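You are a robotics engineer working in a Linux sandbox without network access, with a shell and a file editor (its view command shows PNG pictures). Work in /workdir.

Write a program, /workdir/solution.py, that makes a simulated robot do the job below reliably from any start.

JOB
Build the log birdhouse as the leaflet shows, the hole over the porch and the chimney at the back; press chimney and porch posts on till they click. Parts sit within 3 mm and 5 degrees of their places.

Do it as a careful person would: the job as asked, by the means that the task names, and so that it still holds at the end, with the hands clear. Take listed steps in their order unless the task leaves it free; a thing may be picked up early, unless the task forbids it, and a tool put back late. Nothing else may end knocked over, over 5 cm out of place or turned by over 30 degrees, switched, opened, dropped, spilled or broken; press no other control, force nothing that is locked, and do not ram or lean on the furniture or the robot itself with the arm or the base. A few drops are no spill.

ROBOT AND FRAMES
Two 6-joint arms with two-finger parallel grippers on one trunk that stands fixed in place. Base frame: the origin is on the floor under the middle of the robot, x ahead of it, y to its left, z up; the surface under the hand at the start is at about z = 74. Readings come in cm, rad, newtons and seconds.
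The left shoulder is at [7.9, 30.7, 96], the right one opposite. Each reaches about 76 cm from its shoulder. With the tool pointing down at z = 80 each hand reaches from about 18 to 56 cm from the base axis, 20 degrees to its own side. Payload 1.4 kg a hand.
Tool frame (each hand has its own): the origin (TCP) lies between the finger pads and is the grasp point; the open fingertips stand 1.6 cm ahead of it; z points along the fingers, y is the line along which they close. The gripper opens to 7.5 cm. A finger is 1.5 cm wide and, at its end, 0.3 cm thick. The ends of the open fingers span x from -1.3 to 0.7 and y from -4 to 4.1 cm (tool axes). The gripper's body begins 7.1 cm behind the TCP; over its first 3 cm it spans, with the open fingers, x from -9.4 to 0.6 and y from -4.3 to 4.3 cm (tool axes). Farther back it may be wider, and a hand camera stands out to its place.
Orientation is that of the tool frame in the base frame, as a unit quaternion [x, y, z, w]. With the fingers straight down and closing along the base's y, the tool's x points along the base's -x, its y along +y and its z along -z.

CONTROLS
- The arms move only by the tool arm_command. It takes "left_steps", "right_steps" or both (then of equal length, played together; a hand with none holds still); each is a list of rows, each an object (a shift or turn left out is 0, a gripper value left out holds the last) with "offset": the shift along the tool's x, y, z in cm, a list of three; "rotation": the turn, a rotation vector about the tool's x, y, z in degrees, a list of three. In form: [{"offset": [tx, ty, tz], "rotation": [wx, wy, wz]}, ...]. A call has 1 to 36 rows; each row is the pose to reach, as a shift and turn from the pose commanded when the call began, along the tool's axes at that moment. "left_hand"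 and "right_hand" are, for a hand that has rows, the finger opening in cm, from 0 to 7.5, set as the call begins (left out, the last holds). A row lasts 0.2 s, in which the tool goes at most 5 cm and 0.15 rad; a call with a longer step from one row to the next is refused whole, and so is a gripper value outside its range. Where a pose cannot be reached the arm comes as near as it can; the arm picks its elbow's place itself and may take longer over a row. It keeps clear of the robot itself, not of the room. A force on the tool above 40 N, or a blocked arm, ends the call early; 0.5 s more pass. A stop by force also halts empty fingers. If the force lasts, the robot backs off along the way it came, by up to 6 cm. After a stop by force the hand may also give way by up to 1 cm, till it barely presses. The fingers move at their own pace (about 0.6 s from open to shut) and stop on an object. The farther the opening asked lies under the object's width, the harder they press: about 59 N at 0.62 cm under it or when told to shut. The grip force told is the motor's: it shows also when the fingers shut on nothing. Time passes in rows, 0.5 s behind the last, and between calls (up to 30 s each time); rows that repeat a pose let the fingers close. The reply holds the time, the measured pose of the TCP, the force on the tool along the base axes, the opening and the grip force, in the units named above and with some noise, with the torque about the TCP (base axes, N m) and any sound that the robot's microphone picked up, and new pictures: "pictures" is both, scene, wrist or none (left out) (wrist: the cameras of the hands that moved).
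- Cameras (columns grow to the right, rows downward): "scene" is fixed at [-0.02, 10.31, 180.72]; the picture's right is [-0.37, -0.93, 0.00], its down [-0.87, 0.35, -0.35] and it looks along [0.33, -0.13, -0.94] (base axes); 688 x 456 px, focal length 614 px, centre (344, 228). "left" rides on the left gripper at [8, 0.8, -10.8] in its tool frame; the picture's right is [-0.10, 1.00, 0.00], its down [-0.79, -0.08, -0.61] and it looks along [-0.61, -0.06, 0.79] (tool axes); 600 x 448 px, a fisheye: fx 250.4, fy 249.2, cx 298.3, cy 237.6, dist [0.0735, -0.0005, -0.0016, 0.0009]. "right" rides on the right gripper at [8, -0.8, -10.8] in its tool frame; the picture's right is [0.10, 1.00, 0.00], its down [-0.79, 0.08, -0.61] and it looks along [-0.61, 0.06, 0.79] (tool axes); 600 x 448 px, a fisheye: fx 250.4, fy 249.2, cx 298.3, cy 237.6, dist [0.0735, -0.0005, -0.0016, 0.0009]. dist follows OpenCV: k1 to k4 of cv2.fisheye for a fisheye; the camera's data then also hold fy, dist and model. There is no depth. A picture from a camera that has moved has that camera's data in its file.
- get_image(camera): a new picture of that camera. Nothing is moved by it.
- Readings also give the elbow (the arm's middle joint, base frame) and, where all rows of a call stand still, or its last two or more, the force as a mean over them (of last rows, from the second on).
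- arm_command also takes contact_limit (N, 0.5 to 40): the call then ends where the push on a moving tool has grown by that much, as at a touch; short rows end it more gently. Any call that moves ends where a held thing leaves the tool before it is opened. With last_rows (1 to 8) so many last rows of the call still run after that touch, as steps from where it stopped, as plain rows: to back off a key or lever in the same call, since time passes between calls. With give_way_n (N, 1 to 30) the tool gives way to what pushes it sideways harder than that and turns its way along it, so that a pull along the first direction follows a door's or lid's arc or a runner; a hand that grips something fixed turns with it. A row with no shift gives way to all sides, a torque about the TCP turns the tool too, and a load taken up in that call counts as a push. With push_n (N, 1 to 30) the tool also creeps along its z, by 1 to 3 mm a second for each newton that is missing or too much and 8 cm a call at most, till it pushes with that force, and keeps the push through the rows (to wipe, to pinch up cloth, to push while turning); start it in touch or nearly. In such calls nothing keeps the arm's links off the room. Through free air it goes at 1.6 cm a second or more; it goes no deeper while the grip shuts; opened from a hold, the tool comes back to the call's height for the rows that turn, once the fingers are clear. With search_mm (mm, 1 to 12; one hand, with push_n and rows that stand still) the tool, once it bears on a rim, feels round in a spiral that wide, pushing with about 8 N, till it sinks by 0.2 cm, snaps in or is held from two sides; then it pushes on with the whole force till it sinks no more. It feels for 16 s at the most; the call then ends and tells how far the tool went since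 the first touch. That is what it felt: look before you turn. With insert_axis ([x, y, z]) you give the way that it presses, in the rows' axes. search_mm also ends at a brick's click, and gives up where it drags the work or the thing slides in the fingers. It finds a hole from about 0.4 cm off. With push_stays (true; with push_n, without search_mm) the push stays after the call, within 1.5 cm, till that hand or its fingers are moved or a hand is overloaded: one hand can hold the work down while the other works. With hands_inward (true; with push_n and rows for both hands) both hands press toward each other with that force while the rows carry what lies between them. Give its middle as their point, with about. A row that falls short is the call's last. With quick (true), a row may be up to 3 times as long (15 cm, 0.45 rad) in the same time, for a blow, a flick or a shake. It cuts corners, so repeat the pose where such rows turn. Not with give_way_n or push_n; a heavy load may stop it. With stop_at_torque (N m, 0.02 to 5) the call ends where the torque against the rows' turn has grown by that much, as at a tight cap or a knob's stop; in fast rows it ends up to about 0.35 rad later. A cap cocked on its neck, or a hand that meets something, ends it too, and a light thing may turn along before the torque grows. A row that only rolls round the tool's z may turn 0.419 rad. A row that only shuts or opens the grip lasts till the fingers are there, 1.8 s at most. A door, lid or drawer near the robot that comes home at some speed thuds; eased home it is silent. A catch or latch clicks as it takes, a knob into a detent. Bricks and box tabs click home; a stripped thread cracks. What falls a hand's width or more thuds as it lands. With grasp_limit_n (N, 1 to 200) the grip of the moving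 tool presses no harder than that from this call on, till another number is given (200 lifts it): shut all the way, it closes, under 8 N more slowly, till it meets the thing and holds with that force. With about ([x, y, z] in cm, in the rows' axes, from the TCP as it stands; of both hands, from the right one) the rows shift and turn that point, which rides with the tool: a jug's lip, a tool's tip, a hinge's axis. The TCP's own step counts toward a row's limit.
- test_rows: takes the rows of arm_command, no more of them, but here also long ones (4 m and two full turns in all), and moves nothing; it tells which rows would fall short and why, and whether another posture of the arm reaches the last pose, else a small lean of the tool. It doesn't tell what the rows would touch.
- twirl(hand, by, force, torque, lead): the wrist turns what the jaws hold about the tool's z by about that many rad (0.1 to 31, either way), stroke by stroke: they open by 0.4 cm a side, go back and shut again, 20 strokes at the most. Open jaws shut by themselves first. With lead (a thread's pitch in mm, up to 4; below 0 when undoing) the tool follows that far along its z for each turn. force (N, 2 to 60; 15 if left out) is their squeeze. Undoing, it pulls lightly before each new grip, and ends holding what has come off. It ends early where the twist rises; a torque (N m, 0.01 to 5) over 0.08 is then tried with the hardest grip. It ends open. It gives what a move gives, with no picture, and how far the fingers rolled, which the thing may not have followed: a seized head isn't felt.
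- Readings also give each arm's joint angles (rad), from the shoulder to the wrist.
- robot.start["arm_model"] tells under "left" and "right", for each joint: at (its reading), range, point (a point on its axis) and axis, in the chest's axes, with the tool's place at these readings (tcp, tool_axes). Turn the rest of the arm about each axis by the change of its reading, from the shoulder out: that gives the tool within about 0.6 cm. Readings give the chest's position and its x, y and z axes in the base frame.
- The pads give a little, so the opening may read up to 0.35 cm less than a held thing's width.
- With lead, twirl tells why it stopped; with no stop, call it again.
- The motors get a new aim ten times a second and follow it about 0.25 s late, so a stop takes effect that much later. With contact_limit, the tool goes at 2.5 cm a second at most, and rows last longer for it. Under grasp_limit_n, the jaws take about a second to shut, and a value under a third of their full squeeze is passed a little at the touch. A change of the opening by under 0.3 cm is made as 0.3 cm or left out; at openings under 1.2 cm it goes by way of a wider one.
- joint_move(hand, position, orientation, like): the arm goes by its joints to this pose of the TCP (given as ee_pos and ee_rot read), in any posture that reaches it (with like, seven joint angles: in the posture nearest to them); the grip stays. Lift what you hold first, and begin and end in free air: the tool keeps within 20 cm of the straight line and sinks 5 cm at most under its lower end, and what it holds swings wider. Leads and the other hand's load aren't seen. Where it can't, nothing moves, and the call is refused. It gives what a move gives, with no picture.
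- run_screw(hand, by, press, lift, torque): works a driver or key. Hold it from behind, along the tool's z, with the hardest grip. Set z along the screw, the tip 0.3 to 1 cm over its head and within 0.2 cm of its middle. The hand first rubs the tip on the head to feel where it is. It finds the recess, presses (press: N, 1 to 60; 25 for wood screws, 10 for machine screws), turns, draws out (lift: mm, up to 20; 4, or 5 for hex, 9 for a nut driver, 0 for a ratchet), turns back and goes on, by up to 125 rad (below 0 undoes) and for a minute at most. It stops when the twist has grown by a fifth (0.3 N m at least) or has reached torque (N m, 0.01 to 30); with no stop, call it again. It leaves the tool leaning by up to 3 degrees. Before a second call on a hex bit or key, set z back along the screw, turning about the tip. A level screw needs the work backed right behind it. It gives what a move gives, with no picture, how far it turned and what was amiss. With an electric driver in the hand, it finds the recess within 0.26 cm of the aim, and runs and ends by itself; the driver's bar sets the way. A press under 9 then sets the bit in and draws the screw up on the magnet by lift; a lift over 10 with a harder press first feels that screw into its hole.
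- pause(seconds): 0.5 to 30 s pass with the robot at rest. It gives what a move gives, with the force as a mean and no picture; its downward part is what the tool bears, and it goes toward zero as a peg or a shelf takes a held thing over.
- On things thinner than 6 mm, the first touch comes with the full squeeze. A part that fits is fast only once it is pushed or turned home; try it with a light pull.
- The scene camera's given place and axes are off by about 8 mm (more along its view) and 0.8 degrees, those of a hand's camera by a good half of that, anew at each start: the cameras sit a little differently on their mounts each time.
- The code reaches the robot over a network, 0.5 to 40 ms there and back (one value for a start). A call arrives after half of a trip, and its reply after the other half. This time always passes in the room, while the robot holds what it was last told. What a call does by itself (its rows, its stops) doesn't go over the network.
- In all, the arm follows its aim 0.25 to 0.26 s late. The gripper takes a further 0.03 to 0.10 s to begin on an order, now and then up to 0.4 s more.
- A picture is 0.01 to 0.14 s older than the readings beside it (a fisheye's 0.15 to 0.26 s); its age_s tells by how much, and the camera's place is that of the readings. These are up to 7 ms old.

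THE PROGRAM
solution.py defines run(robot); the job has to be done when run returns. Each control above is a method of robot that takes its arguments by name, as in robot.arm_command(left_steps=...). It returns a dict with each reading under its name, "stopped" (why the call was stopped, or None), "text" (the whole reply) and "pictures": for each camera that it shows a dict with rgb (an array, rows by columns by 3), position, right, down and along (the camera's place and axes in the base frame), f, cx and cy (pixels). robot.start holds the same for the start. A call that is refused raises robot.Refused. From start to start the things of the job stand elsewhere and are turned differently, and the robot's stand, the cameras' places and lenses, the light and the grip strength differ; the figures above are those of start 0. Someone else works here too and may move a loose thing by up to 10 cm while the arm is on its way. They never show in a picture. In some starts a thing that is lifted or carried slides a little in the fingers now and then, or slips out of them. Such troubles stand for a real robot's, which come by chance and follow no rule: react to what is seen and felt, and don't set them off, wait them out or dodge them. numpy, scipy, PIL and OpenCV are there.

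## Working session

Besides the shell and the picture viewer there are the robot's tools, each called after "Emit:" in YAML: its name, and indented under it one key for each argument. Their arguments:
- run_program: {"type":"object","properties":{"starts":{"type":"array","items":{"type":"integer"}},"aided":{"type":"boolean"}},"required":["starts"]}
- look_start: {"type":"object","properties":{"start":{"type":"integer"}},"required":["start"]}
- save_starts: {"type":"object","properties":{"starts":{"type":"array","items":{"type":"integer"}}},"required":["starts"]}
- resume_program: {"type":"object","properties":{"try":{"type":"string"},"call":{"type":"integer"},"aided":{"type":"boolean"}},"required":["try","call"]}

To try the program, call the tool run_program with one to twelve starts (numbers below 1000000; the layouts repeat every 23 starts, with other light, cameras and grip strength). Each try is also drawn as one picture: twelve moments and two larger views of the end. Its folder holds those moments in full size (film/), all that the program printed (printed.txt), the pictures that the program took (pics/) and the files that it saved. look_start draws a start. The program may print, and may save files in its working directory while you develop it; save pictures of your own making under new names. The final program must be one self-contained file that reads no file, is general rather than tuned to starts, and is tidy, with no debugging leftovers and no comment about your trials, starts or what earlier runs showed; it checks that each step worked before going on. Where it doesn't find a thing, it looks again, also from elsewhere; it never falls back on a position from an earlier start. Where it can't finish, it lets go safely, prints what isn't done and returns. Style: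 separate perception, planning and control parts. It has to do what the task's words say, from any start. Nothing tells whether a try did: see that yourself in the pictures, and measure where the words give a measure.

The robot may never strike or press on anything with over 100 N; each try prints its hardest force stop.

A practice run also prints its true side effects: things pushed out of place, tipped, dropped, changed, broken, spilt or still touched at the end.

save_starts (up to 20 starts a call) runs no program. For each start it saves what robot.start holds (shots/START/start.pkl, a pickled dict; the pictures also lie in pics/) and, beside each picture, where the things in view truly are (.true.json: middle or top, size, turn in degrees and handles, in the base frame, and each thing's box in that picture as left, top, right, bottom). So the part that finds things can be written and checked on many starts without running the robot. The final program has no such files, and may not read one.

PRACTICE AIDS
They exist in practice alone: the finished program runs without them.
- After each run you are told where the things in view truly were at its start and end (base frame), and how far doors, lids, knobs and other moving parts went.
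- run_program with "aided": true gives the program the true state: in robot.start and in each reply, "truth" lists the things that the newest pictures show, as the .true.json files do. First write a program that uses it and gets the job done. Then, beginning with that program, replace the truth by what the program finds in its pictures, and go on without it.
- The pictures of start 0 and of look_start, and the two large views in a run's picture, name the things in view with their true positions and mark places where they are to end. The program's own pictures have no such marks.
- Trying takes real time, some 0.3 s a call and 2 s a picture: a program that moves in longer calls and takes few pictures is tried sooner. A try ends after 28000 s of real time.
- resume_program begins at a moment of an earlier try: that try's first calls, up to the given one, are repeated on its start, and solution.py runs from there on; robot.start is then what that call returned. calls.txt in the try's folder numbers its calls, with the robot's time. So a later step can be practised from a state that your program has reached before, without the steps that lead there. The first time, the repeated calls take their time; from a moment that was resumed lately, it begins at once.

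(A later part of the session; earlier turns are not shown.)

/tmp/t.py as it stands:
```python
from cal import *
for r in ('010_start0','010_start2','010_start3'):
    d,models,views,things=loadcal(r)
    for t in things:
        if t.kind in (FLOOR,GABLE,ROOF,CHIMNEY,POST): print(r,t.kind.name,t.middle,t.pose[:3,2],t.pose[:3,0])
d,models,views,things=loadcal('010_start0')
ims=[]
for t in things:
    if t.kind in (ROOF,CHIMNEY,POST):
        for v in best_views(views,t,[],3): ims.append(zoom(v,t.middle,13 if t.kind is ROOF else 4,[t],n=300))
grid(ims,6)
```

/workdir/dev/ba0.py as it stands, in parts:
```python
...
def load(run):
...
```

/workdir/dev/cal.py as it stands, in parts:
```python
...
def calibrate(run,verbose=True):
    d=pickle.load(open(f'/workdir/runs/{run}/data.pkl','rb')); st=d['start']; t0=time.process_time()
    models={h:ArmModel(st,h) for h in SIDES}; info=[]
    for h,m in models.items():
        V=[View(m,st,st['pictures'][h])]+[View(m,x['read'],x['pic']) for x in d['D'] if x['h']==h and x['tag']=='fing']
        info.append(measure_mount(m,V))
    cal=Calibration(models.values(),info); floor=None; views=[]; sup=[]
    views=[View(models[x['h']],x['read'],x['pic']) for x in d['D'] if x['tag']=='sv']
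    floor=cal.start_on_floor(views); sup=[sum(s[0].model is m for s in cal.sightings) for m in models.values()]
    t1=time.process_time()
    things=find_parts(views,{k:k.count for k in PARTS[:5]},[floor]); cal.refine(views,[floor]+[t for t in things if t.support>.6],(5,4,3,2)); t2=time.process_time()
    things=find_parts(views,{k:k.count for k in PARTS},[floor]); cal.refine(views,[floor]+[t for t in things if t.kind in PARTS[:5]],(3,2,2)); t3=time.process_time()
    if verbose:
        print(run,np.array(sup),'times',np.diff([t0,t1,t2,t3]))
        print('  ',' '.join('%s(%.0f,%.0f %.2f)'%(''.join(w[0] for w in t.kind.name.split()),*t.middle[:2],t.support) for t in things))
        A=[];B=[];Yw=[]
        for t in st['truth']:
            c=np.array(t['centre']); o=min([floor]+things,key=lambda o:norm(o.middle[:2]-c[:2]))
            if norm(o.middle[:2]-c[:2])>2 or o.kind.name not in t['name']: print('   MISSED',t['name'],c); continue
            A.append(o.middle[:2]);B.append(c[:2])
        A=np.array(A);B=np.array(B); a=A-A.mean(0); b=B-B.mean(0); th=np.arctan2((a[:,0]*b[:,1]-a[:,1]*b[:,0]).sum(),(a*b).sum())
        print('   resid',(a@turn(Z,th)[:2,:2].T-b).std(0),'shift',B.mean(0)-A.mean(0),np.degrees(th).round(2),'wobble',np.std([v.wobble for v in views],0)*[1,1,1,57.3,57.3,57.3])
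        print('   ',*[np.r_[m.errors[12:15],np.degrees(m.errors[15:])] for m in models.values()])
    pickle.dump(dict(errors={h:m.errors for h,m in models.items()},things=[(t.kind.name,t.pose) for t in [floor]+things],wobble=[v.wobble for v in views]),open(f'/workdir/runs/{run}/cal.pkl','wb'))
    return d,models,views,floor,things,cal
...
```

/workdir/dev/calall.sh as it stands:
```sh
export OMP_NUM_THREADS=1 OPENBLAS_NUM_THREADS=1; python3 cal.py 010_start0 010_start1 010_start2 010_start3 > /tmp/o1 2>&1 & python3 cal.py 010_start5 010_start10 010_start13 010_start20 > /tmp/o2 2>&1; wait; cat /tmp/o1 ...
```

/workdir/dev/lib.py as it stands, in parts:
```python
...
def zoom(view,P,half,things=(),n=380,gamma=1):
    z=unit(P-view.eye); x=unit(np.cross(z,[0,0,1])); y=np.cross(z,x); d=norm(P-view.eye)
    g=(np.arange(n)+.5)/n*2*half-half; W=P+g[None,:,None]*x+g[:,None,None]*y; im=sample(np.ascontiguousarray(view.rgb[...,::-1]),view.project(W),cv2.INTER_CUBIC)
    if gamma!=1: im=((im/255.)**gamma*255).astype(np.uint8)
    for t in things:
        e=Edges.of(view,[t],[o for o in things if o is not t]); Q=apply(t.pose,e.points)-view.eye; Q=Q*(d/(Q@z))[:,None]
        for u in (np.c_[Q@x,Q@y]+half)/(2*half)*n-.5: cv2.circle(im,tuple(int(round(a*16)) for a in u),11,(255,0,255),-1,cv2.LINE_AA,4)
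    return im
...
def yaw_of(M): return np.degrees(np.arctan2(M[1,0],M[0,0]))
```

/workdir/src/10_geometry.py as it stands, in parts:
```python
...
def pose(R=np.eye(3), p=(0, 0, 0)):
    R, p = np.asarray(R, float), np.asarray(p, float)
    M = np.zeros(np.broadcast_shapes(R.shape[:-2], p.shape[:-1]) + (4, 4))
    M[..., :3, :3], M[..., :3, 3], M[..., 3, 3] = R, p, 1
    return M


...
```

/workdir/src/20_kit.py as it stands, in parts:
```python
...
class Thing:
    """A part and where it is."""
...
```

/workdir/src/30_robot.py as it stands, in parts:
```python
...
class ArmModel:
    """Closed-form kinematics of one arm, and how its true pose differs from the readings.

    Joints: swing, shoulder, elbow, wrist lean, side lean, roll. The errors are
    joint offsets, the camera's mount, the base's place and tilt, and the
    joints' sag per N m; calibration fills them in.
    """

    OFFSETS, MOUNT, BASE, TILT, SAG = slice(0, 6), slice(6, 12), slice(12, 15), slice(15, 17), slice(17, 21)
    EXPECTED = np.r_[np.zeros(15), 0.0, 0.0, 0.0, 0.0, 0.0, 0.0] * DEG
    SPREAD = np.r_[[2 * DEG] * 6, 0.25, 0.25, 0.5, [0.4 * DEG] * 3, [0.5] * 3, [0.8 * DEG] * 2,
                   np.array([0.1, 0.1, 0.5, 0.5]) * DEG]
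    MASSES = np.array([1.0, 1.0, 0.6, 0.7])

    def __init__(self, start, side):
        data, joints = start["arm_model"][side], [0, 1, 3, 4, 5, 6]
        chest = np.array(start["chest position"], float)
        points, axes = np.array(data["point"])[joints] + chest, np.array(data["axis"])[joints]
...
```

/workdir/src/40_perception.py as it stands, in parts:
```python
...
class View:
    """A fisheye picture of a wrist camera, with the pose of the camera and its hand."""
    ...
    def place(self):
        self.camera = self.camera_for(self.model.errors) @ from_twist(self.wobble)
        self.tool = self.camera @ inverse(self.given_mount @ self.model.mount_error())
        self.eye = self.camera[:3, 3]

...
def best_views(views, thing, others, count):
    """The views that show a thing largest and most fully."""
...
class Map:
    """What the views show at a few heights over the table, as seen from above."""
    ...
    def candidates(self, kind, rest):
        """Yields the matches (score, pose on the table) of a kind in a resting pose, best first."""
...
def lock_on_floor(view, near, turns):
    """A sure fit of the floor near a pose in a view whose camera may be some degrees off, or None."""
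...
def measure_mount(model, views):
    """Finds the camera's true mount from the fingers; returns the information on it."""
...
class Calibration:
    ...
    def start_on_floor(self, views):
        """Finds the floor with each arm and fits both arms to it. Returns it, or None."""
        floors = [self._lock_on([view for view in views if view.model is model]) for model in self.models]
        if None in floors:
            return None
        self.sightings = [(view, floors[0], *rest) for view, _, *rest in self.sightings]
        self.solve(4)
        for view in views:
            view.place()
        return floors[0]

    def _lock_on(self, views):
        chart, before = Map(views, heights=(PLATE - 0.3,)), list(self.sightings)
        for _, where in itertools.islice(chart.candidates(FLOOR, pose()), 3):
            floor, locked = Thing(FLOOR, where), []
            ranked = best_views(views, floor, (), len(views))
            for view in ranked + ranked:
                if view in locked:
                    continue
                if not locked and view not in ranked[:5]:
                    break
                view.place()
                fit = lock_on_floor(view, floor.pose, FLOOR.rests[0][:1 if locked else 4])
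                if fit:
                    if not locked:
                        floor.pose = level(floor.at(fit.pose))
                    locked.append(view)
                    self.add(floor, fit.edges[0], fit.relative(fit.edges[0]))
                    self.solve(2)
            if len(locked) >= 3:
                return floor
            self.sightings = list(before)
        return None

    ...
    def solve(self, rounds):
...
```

View /tmp/m1.png

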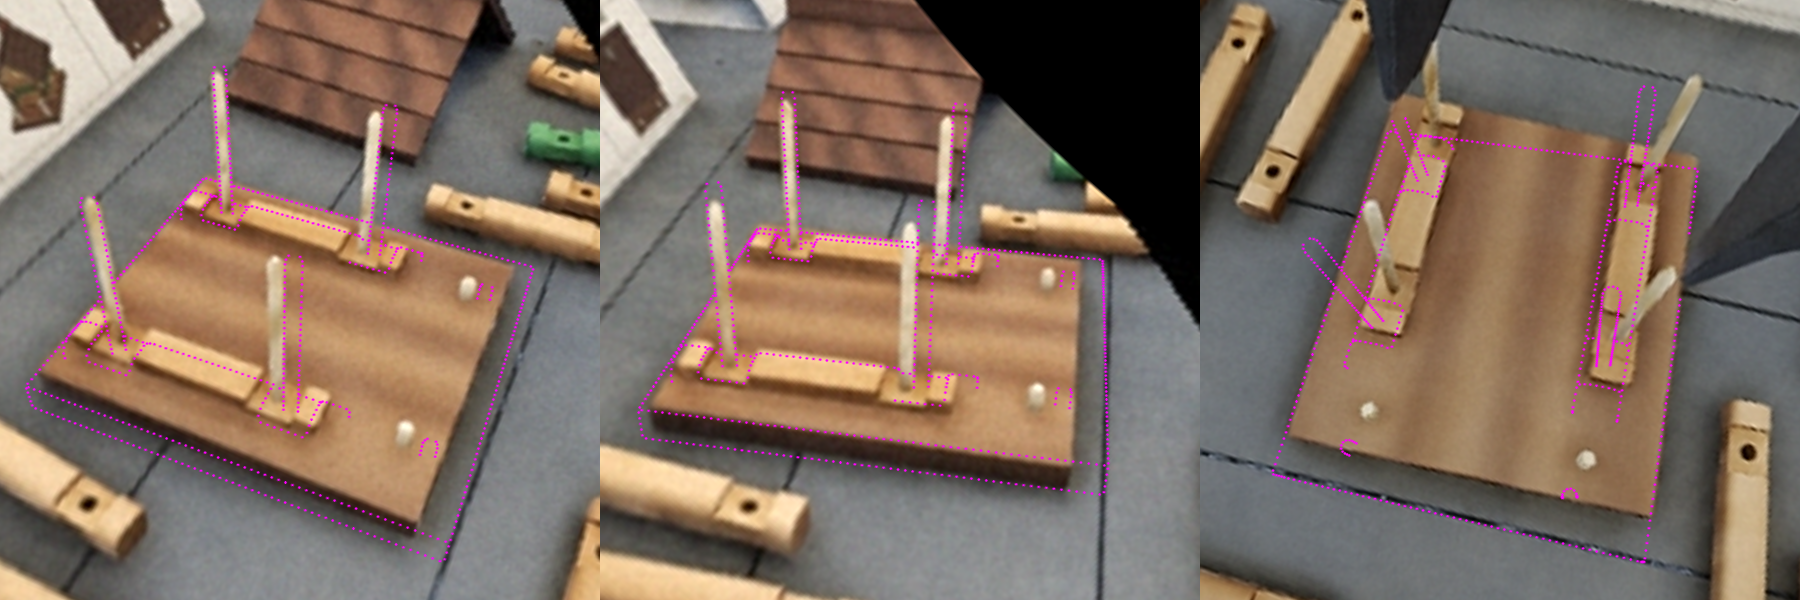

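```bash
cd /workdir/dev; echo $PYTHONPATH; cat > /usr/local/bin/py <<'E' 2>/dev/null || echo nowrite
#!/bin/bash
cd /workdir/dev; export OMP_NUM_THREADS=1 OPENBLAS_NUM_THREADS=1; PYTHONPATH=/workdir/dev:$PYTHONPATH exec python3 "$@"
E
chmod +x /usr/local/bin/py; cat > /workdir/py <<'E'
#!/bin/bash
cd /workdir/dev; export OMP_NUM_THREADS=1 OPENBLAS_NUM_THREADS=1; PYTHONPATH=/workdir/dev:$PYTHONPATH exec python3 "$@"
E
chmod +x /workdir/py; /workdir/py /tmp/t.py
```

```text
nowrite
010_start0 floor [ 41.23 -11.16  79.4 ] [0. 0. 1.] [-1.   -0.02  0.  ]
010_start0 gable [26.01 25.9  77.67] [0. 0. 1.] [0.99 0.13 0.  ]
010_start0 gable [48.51 25.39 77.67] [0. 0. 1.] [-1.    0.04  0.  ]
010_start0 chimney [59.63 31.06 75.2 ] [0.28 0.96 0.  ] [ 0.  0. -1.]
010_start0 porch post [27.59 38.52 74.9 ] [-0.74 -0.67  0.  ] [-0. -0. -1.]
010_start0 roof [ 52.18 -39.75  79.35] [0. 0. 1.] [1.   0.01 0.  ]
010_start0 porch post [20.51 36.48 74.9 ] [1.   0.05 0.  ] [ 0.  0. -1.]
010_start2 floor [ 45.85 -12.85  79.4 ] [0. 0. 1.] [ 0. -1.  0.]
010_start2 gable [43.27 25.94 77.67] [0. 0. 1.] [1.   0.07 0.  ]
010_start2 gable [37.93 19.94 77.67] [0. 0. 1.] [1.   0.08 0.  ]
010_start2 chimney [56.29 27.23 75.2 ] [0.79 0.62 0.  ] [ 0.  0. -1.]
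010_start2 porch post [40.08 32.01 74.9 ] [-0.31 -0.95  0.  ] [-0. -0. -1.]
010_start2 porch post [29.51 37.39 74.9 ] [-0.15  0.99  0.  ] [-0.  0. -1.]
010_start2 roof [ 51.24 -39.78  79.35] [0. 0. 1.] [-0.1  -0.99  0.  ]
010_start3 floor [ 50.69 -14.29  79.4 ] [0. 0. 1.] [ 0.14 -0.99  0.  ]
010_start3 gable [31.44 19.61 77.67] [0. 0. 1.] [1.   0.02 0.  ]
010_start3 gable [55.11 24.04 77.67] [0. 0. 1.] [0.86 0.51 0.  ]
010_start3 chimney [35.65 32.41 75.2 ] [ 0.25 -0.97  0.  ] [ 0. -0. -1.]
010_start3 porch post [25.86 25.51 74.9 ] [ 0.38 -0.92  0.  ] [ 0. -0. -1.]
010_start3 porch post [40.37 38.59 74.9 ] [0.43 0.9  0.  ] [ 0.  0. -1.]
010_start3 roof [ 55.5  -45.09  79.35] [0. 0. 1.] [ 1.   -0.05  0.  ]bash: /usr/local/bin/py: No such file or directory
chmod: cannot access '/usr/local/bin/py': No such file or directory
```

View /tmp/m1.png

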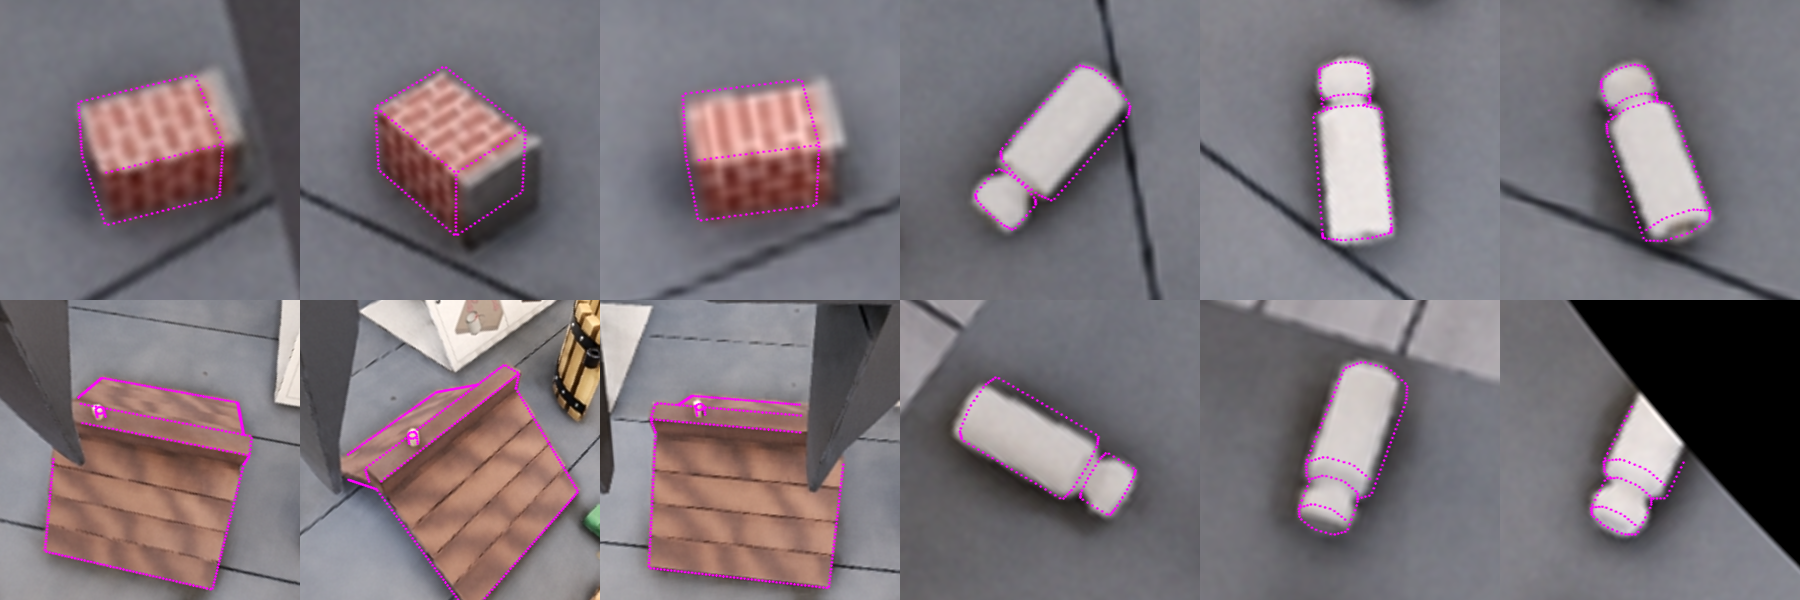

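```bash
cd /workdir/dev; cat > /tmp/t.py <<'E'
from cal import *
run='010_start13'
d=pickle.load(open(f'/workdir/runs/{run}/data.pkl','rb')); st=d['start']
models={h:ArmModel(st,h) for h in SIDES}; info=[]
for h,m in models.items():
    m.errors[15:]=np.array([0,-.7,0,.04,.58,.65])*DEG
    V=[View(m,st,st['pictures'][h])]+[View(m,x['read'],x['pic']) for x in d['D'] if x['h']==h and x['tag']=='fing']
    info.append(measure_mount(m,V))
ims=[];ims2=[]
for h in SIDES:
    views=[View(models[x['h']],x['read'],x['pic']) for x in d['D'] if x['tag']=='sv' and x['h']==h]
    ch=Map(views,heights=(1.2,))
    c=list(itertools.islice(ch.candidates(FLOOR,pose()),3)); print(h,[(round(s,2),w[:2,3],yaw_of(w).round()) for s,w in c])
    ims.append(cv2.resize((ch.layers[0][::-1,::-1,:3][...,::-1]*255).astype(np.uint8),(900,490)))
    f=Thing(FLOOR,c[0][1])
    for v in best_views(views,f,(),6):
        r=lock_on_floor(v,f.pose,FLOOR.rests[0]); print(views.index(v),r and (r.support,r.count,r.pose[:3,3],yaw_of(r.pose)))
        ims2.append(zoom(v,f.middle-[0,0,3],17,[f.at(r.pose) if r else f],n=300))
cv2.imwrite('/tmp/m1.png',np.vstack([np.hstack(ims),np.hstack(ims2[:6]),np.hstack(ims2[6:])]))
print([ (t['name'],t['centre']) for t in st['truth'] if 'floor' in t['name']])
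E
../py /tmp/t.py
```

```text
left [(np.float32(0.69), array([ 70. , -55.6]), np.float64(90.0)), (np.float32(0.56), array([62.8, 53.2]), np.float64(78.0)), (np.float32(0.56), array([ 66. , -43.2]), np.float64(108.0))]
4 None
7 None
6 None
9 None
3 None
8 None
right [(np.float32(0.76), array([ 56., -12.]), np.float64(0.0)), (np.float32(0.57), array([ 63.6, -40. ]), np.float64(102.0)), (np.float32(0.51), array([66.8, 54. ]), np.float64(72.0))]
3 (np.float64(0.908427674722619), 716, array([ 56.83, -11.84,  75.68]), np.float64(96.52817086898729))
1 (np.float64(0.9158470921592866), 695, array([ 57.29, -11.91,  75.47]), np.float64(96.85277600276774))
5 (np.float64(0.8236934298470034), 687, array([ 57.47, -12.18,  75.47]), np.float64(97.24818322358671))
4 (np.float64(0.9185632250511937), 624, array([ 57.34, -12.48,  75.19]), np.float64(96.77872783614671))
7 (np.float64(0.8752714293863504), 682, array([ 57.83, -12.61,  74.59]), np.float64(97.29334308148735))
0 (np.float64(0.8966259891735224), 533, array([ 57.42, -12.23,  75.49]), np.float64(97.08434433982119))
[('birdhouse floor', [56.0, -12.5, 79.4])]
```

View /tmp/m1.png

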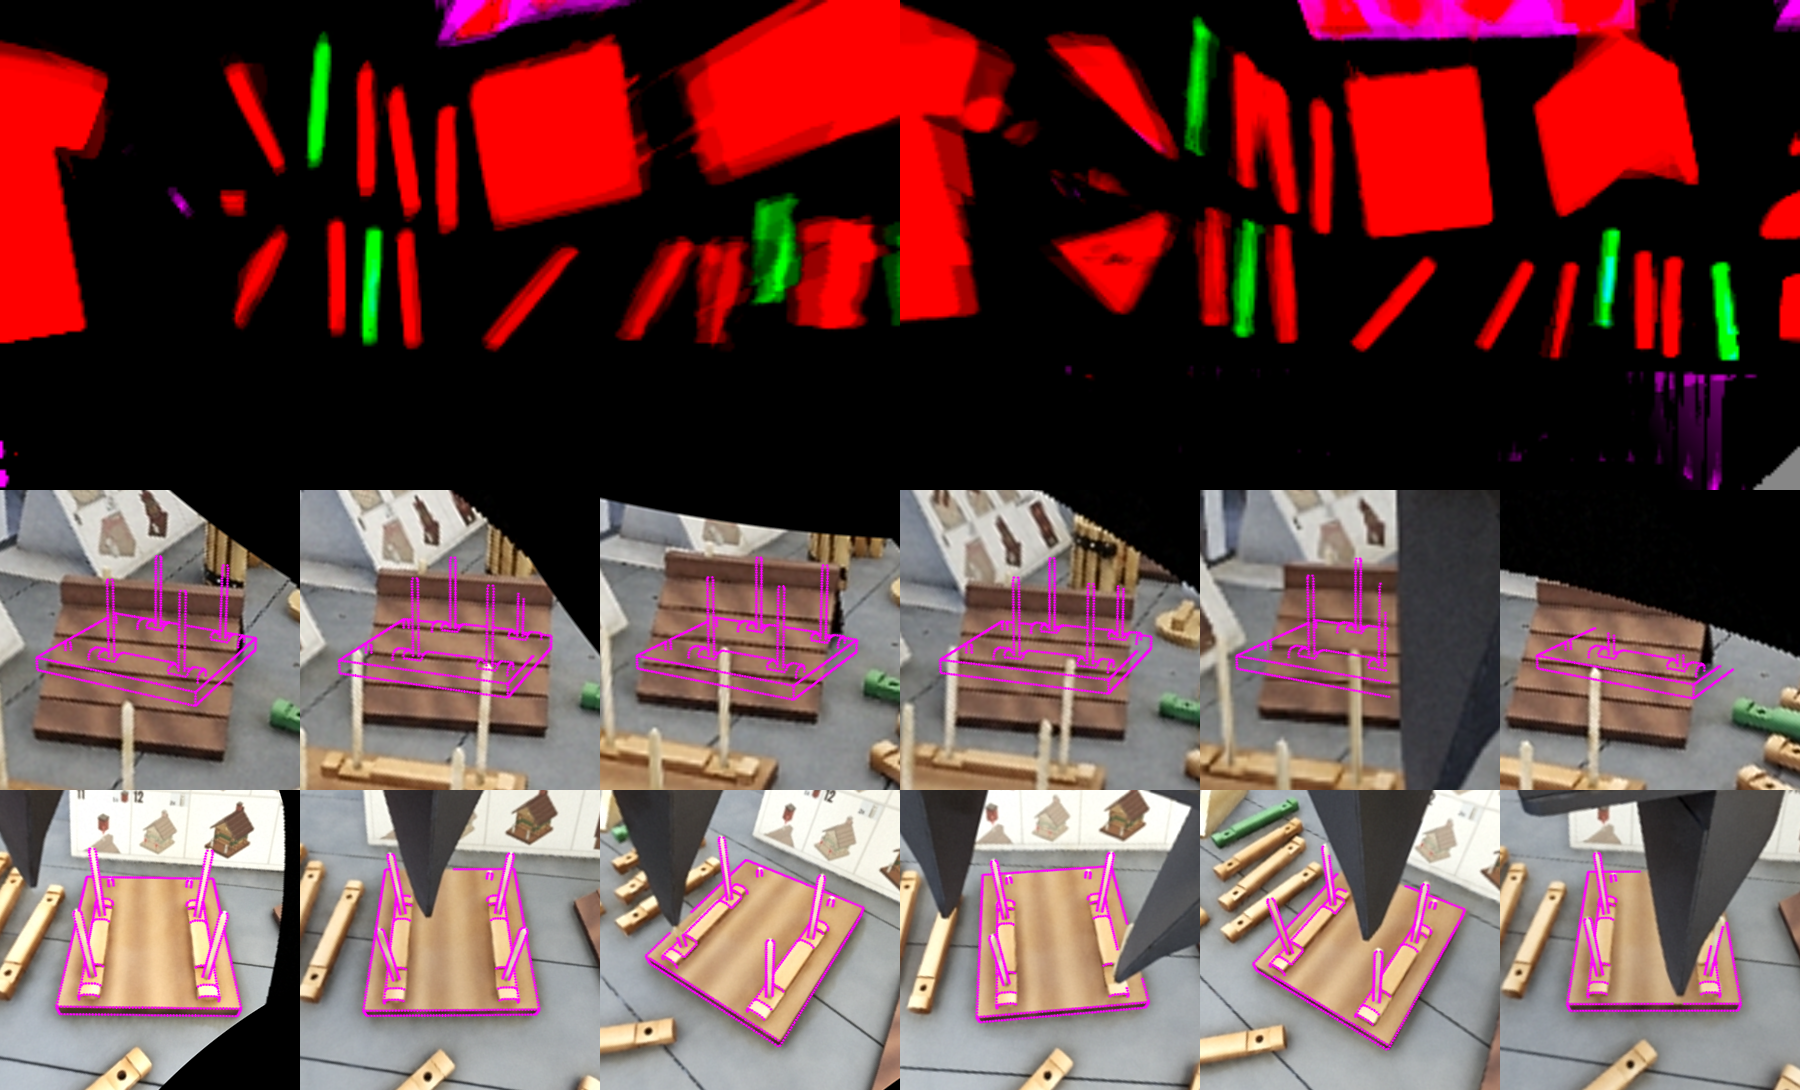

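```bash
cd /workdir; python3 - <<'E'
import re
p='src/40_perception.py'; s=open(p).read()
old=s[s.index('        floors = [self._lock_on([view'):s.index('            floor, locked = Thing(FLOOR, where), []')]
new='''        floors = {}
        for model in self.models * 2:
            if not floors.get(model):
                hints = [floor.pose for floor in floors.values() if floor]
                floors[model] = self._lock_on([view for view in views if view.model is model], hints)
        if not all(floors.values()):
            return None
        floor = floors[self.models[0]]
        self.sightings = [(view, floor, *rest) for view, _, *rest in self.sightings]
        self.solve(4)
        for view in views:
            view.place()
        return floor

    def _lock_on(self, views, hints):
        chart, before = Map(views, (), (18, -36), (76, 36), heights=(PLATE - 0.3,)), list(self.sightings)
        for where in hints + [where for _, where in itertools.islice(chart.candidates(FLOOR, pose()), 3)]:
'''
s=s.replace(old,new); open(p,'w').write(s)
p='src/30_robot.py'; s=open(p).read()
s=s.replace("EXPECTED = np.r_[np.zeros(15), 0.0, 0.0, 0.0, 0.0, 0.0, 0.0] * DEG","EXPECTED = np.r_[np.zeros(15), 0.0, -0.7, 0.0, 0.04, 0.58, 0.65] * DEG")
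open(p,'w').write(s)
E
cd dev; bash calall.sh
```

```text
010_start0 [ 9 10] times [ 7.46  6.1  10.6 ]
   g(26,26 0.94) g(49,25 0.94) lpl(28,9 0.92) lpl(27,2 0.95) lpl(27,21 0.89) lpl(47,15 0.95) lpl(47,11 0.92) lpl(47,7 0.90) lgl(29,15 0.95) lgl(46,21 0.89) spl(25,-11 0.93) spl(32,-26 0.98) spl(30,-40 0.94) sgl(27,-32 0.86) sgl(34,-45 0.96) c(60,31 0.80) spl(30,-37 0.79) pp(28,39 0.70) r(52,-40 0.72) pp(21,36 0.55)
   resid [0.04 0.1 ] shift [ 0.21 -0.46] -0.79 wobble [0.03 0.03 0.03 0.05 0.06 0.07]
    [ 0.19  0.39 -0.07  0.15 -0.89  0.01  0.05  0.6   0.86] [-0.04 -0.42 -0.15 -0.28 -0.5   0.02  0.06  0.54  0.8 ]
010_start1 [8 8] times [ 5.77  6.14 10.63]
   g(41,31 0.92) g(53,36 0.94) lpl(38,24 0.97) lpl(36,11 0.96) lpl(57,23 0.92) lpl(35,1 0.92) lpl(56,12 0.96) lpl(57,15 0.93) lgl(38,17 0.95) lgl(59,29 0.83) spl(38,-22 0.89) spl(36,-32 0.84) spl(37,-40 0.96) spl(38,-16 0.93) sgl(38,-27 0.97) sgl(53,-38 0.88) pp(34,42 0.70) pp(71,36 0.66) c(57,41 0.69) r(57,-26 0.71)
   resid [0.04 0.08] shift [0.3  0.11] -0.05 wobble [0.03 0.03 0.04 0.06 0.05 0.07]
    [ 0.09  0.   -0.11  0.01 -0.92  0.    0.06  0.61  0.83] [ 0.05 -0.    0.07 -0.08 -0.58 -0.01  0.01  0.65  1.  ]
010_start2 [9 9] times [ 5.98  6.28 10.36]
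   g(43,26 0.94) g(38,20 0.91) lpl(32,14 0.93) lpl(22,-1 0.89) lpl(51,5 0.89) lpl(29,-1 0.89) lpl(55,-0 0.91) lgl(58,16 0.91) lgl(31,10 0.91) spl(36,-26 0.93) spl(30,-30 0.91) spl(34,-42 0.95) spl(33,-49 0.91) sgl(32,-36 0.86) sgl(31,-54 0.88) c(56,27 0.80) lpl(58,10 0.74) pp(40,32 0.70) pp(30,37 0.63) r(51,-40 0.64)
   resid [0.28 0.15] shift [0.96 0.7 ] 1.16 wobble [0.04 0.03 0.04 0.06 0.06 0.09]
    [ 0.02  0.2   0.13 -0.11 -0.55 -0.03  0.03  0.68  0.96] [ 0.17 -0.17 -0.07  0.01 -0.64  0.02  0.12  0.46  0.8 ]
010_start3 [8 9] times [6.98 6.86 9.55]
   g(31,20 0.91) g(55,24 0.96) lpl(32,3 0.94) lpl(28,-11 0.97) lpl(33,15 0.96) lpl(55,-2 0.88) lpl(55,10 0.93) lpl(55,5 0.90) lgl(35,10 0.97) lgl(52,15 0.91) spl(48,-31 0.96) spl(33,-31 0.93) spl(33,-42 0.98) spl(29,-47 0.96) sgl(32,-37 0.85) sgl(32,-53 0.97) c(36,32 0.87) pp(26,26 0.68) r(56,-45 0.72) pp(40,39 0.63)
   resid [0.03 0.1 ] shift [0.24 0.22] -0.02 wobble [0.03 0.04 0.03 0.08 0.05 0.1 ]
    [ 0.03  0.41 -0.05  0.09 -1.18  0.01  0.1   0.55  1.17] [ 0.08 -0.4  -0.26 -0.15 -1.04  0.02 -0.02  0.55  0.98]
010_start5 [8 8] times [7.25 6.42 9.91]
   g(44,26 0.94) g(64,28 0.96) lpl(38,20 0.89) lpl(40,11 0.95) lpl(41,7 0.93) lpl(62,9 0.93) lpl(62,16 0.91) lpl(66,-7 0.93) lgl(44,16 0.93) lgl(58,20 0.88) spl(38,-24 0.90) spl(35,-42 0.94) spl(35,-28 0.96) sgl(36,-47 0.93) c(55,36 0.84) spl(37,-36 0.79) sgl(38,-32 0.75) pp(34,33 0.66) r(59,-33 0.78) pp(28,1 0.56)
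   resid [0.03 0.09] shift [-0.6   0.07] 0.71 wobble [0.04 0.03 0.02 0.05 0.06 0.06]
    [-0.01 -0.2  -0.14 -0.4  -0.89  0.01  0.08  0.55  0.62] [ 0.18  0.2   0.12 -0.17 -0.47 -0.03  0.02  0.74  1.1 ]
010_start10 [8 8] times [6.97 7.14 9.17]
   g(52,34 0.95) g(35,32 0.93) lpl(36,26 0.95) lpl(51,12 0.94) lpl(34,16 0.94) lpl(33,10 0.90) lpl(51,21 0.86) lpl(52,17 0.91) lgl(54,28 0.88) lgl(34,21 0.85) spl(31,-20 0.88) spl(33,-9 0.91) spl(32,-39 0.87) sgl(32,-27 0.92) sgl(34,-46 0.93) c(42,46 0.86) spl(31,-31 0.76) r(54,-27 0.75) pp(24,18 0.57)
   resid [0.04 0.1 ] shift [-0.13 -0.95] -1.65 wobble [0.03 0.03 0.03 0.06 0.05 0.06]
    [ 0.24  0.07 -0.12  0.21 -0.84 -0.03  0.06  0.65  0.96] [-0.15 -0.05 -0.09 -0.17 -0.67  0.03  0.07  0.55  0.94]
010_start13 [8 9] times [6.16 5.96 8.34]
   g(40,26 0.95) g(61,26 0.96) lpl(39,16 0.95) lpl(58,11 0.94) lpl(35,-9 0.84) lpl(37,6 0.91) lpl(52,1 0.93) lpl(55,6 0.90) lgl(38,11 0.91) lgl(62,17 0.84) spl(35,-46 0.91) spl(34,-31 0.90) spl(35,-24 0.97) spl(36,-42 0.96) sgl(35,-53 0.89) c(50,29 0.82) sgl(39,-37 0.80) r(57,-38 0.76) pp(57,41 0.55) pp(50,36 0.55)
   resid [0.05 0.12] shift [ 1.04 -0.44] -0.21 wobble [0.06 0.06 0.05 0.1  0.18 0.09]
    [ 0.1   0.08 -0.18 -0.33 -0.75 -0.01  0.01  0.7   0.91] [ 0.07 -0.18 -0.16 -0.04 -0.99 -0.01  0.12  0.52  0.91]
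010_start20 [9 6] times [ 6.86  7.35 10.56]
   g(44,32 0.93) g(65,34 0.95) lpl(41,26 0.94) lpl(56,20 0.89) lpl(39,9 0.93) lpl(41,15 0.95) lpl(58,14 0.93) lpl(64,-1 0.87) lgl(39,21 0.84) lgl(64,28 0.88) spl(38,-18 0.82) spl(38,-32 0.82) spl(40,-23 0.86) sgl(42,-42 0.90) sgl(38,-27 0.93) c(65,44 0.80) spl(39,-36 0.76) pp(55,49 0.70) pp(41,43 0.60)
   resid [0.03 0.09] shift [-0.45  0.32] 0.33 wobble [0.03 0.03 0.03 0.05 0.06 0.08]
    [ 0.05  0.17  0.26 -0.03 -0.55 -0.02  0.08  0.7   0.99] [ 0.11 -0.15  0.22 -0.24 -0.57  0.01  0.07  0.71  1.1 ]
```

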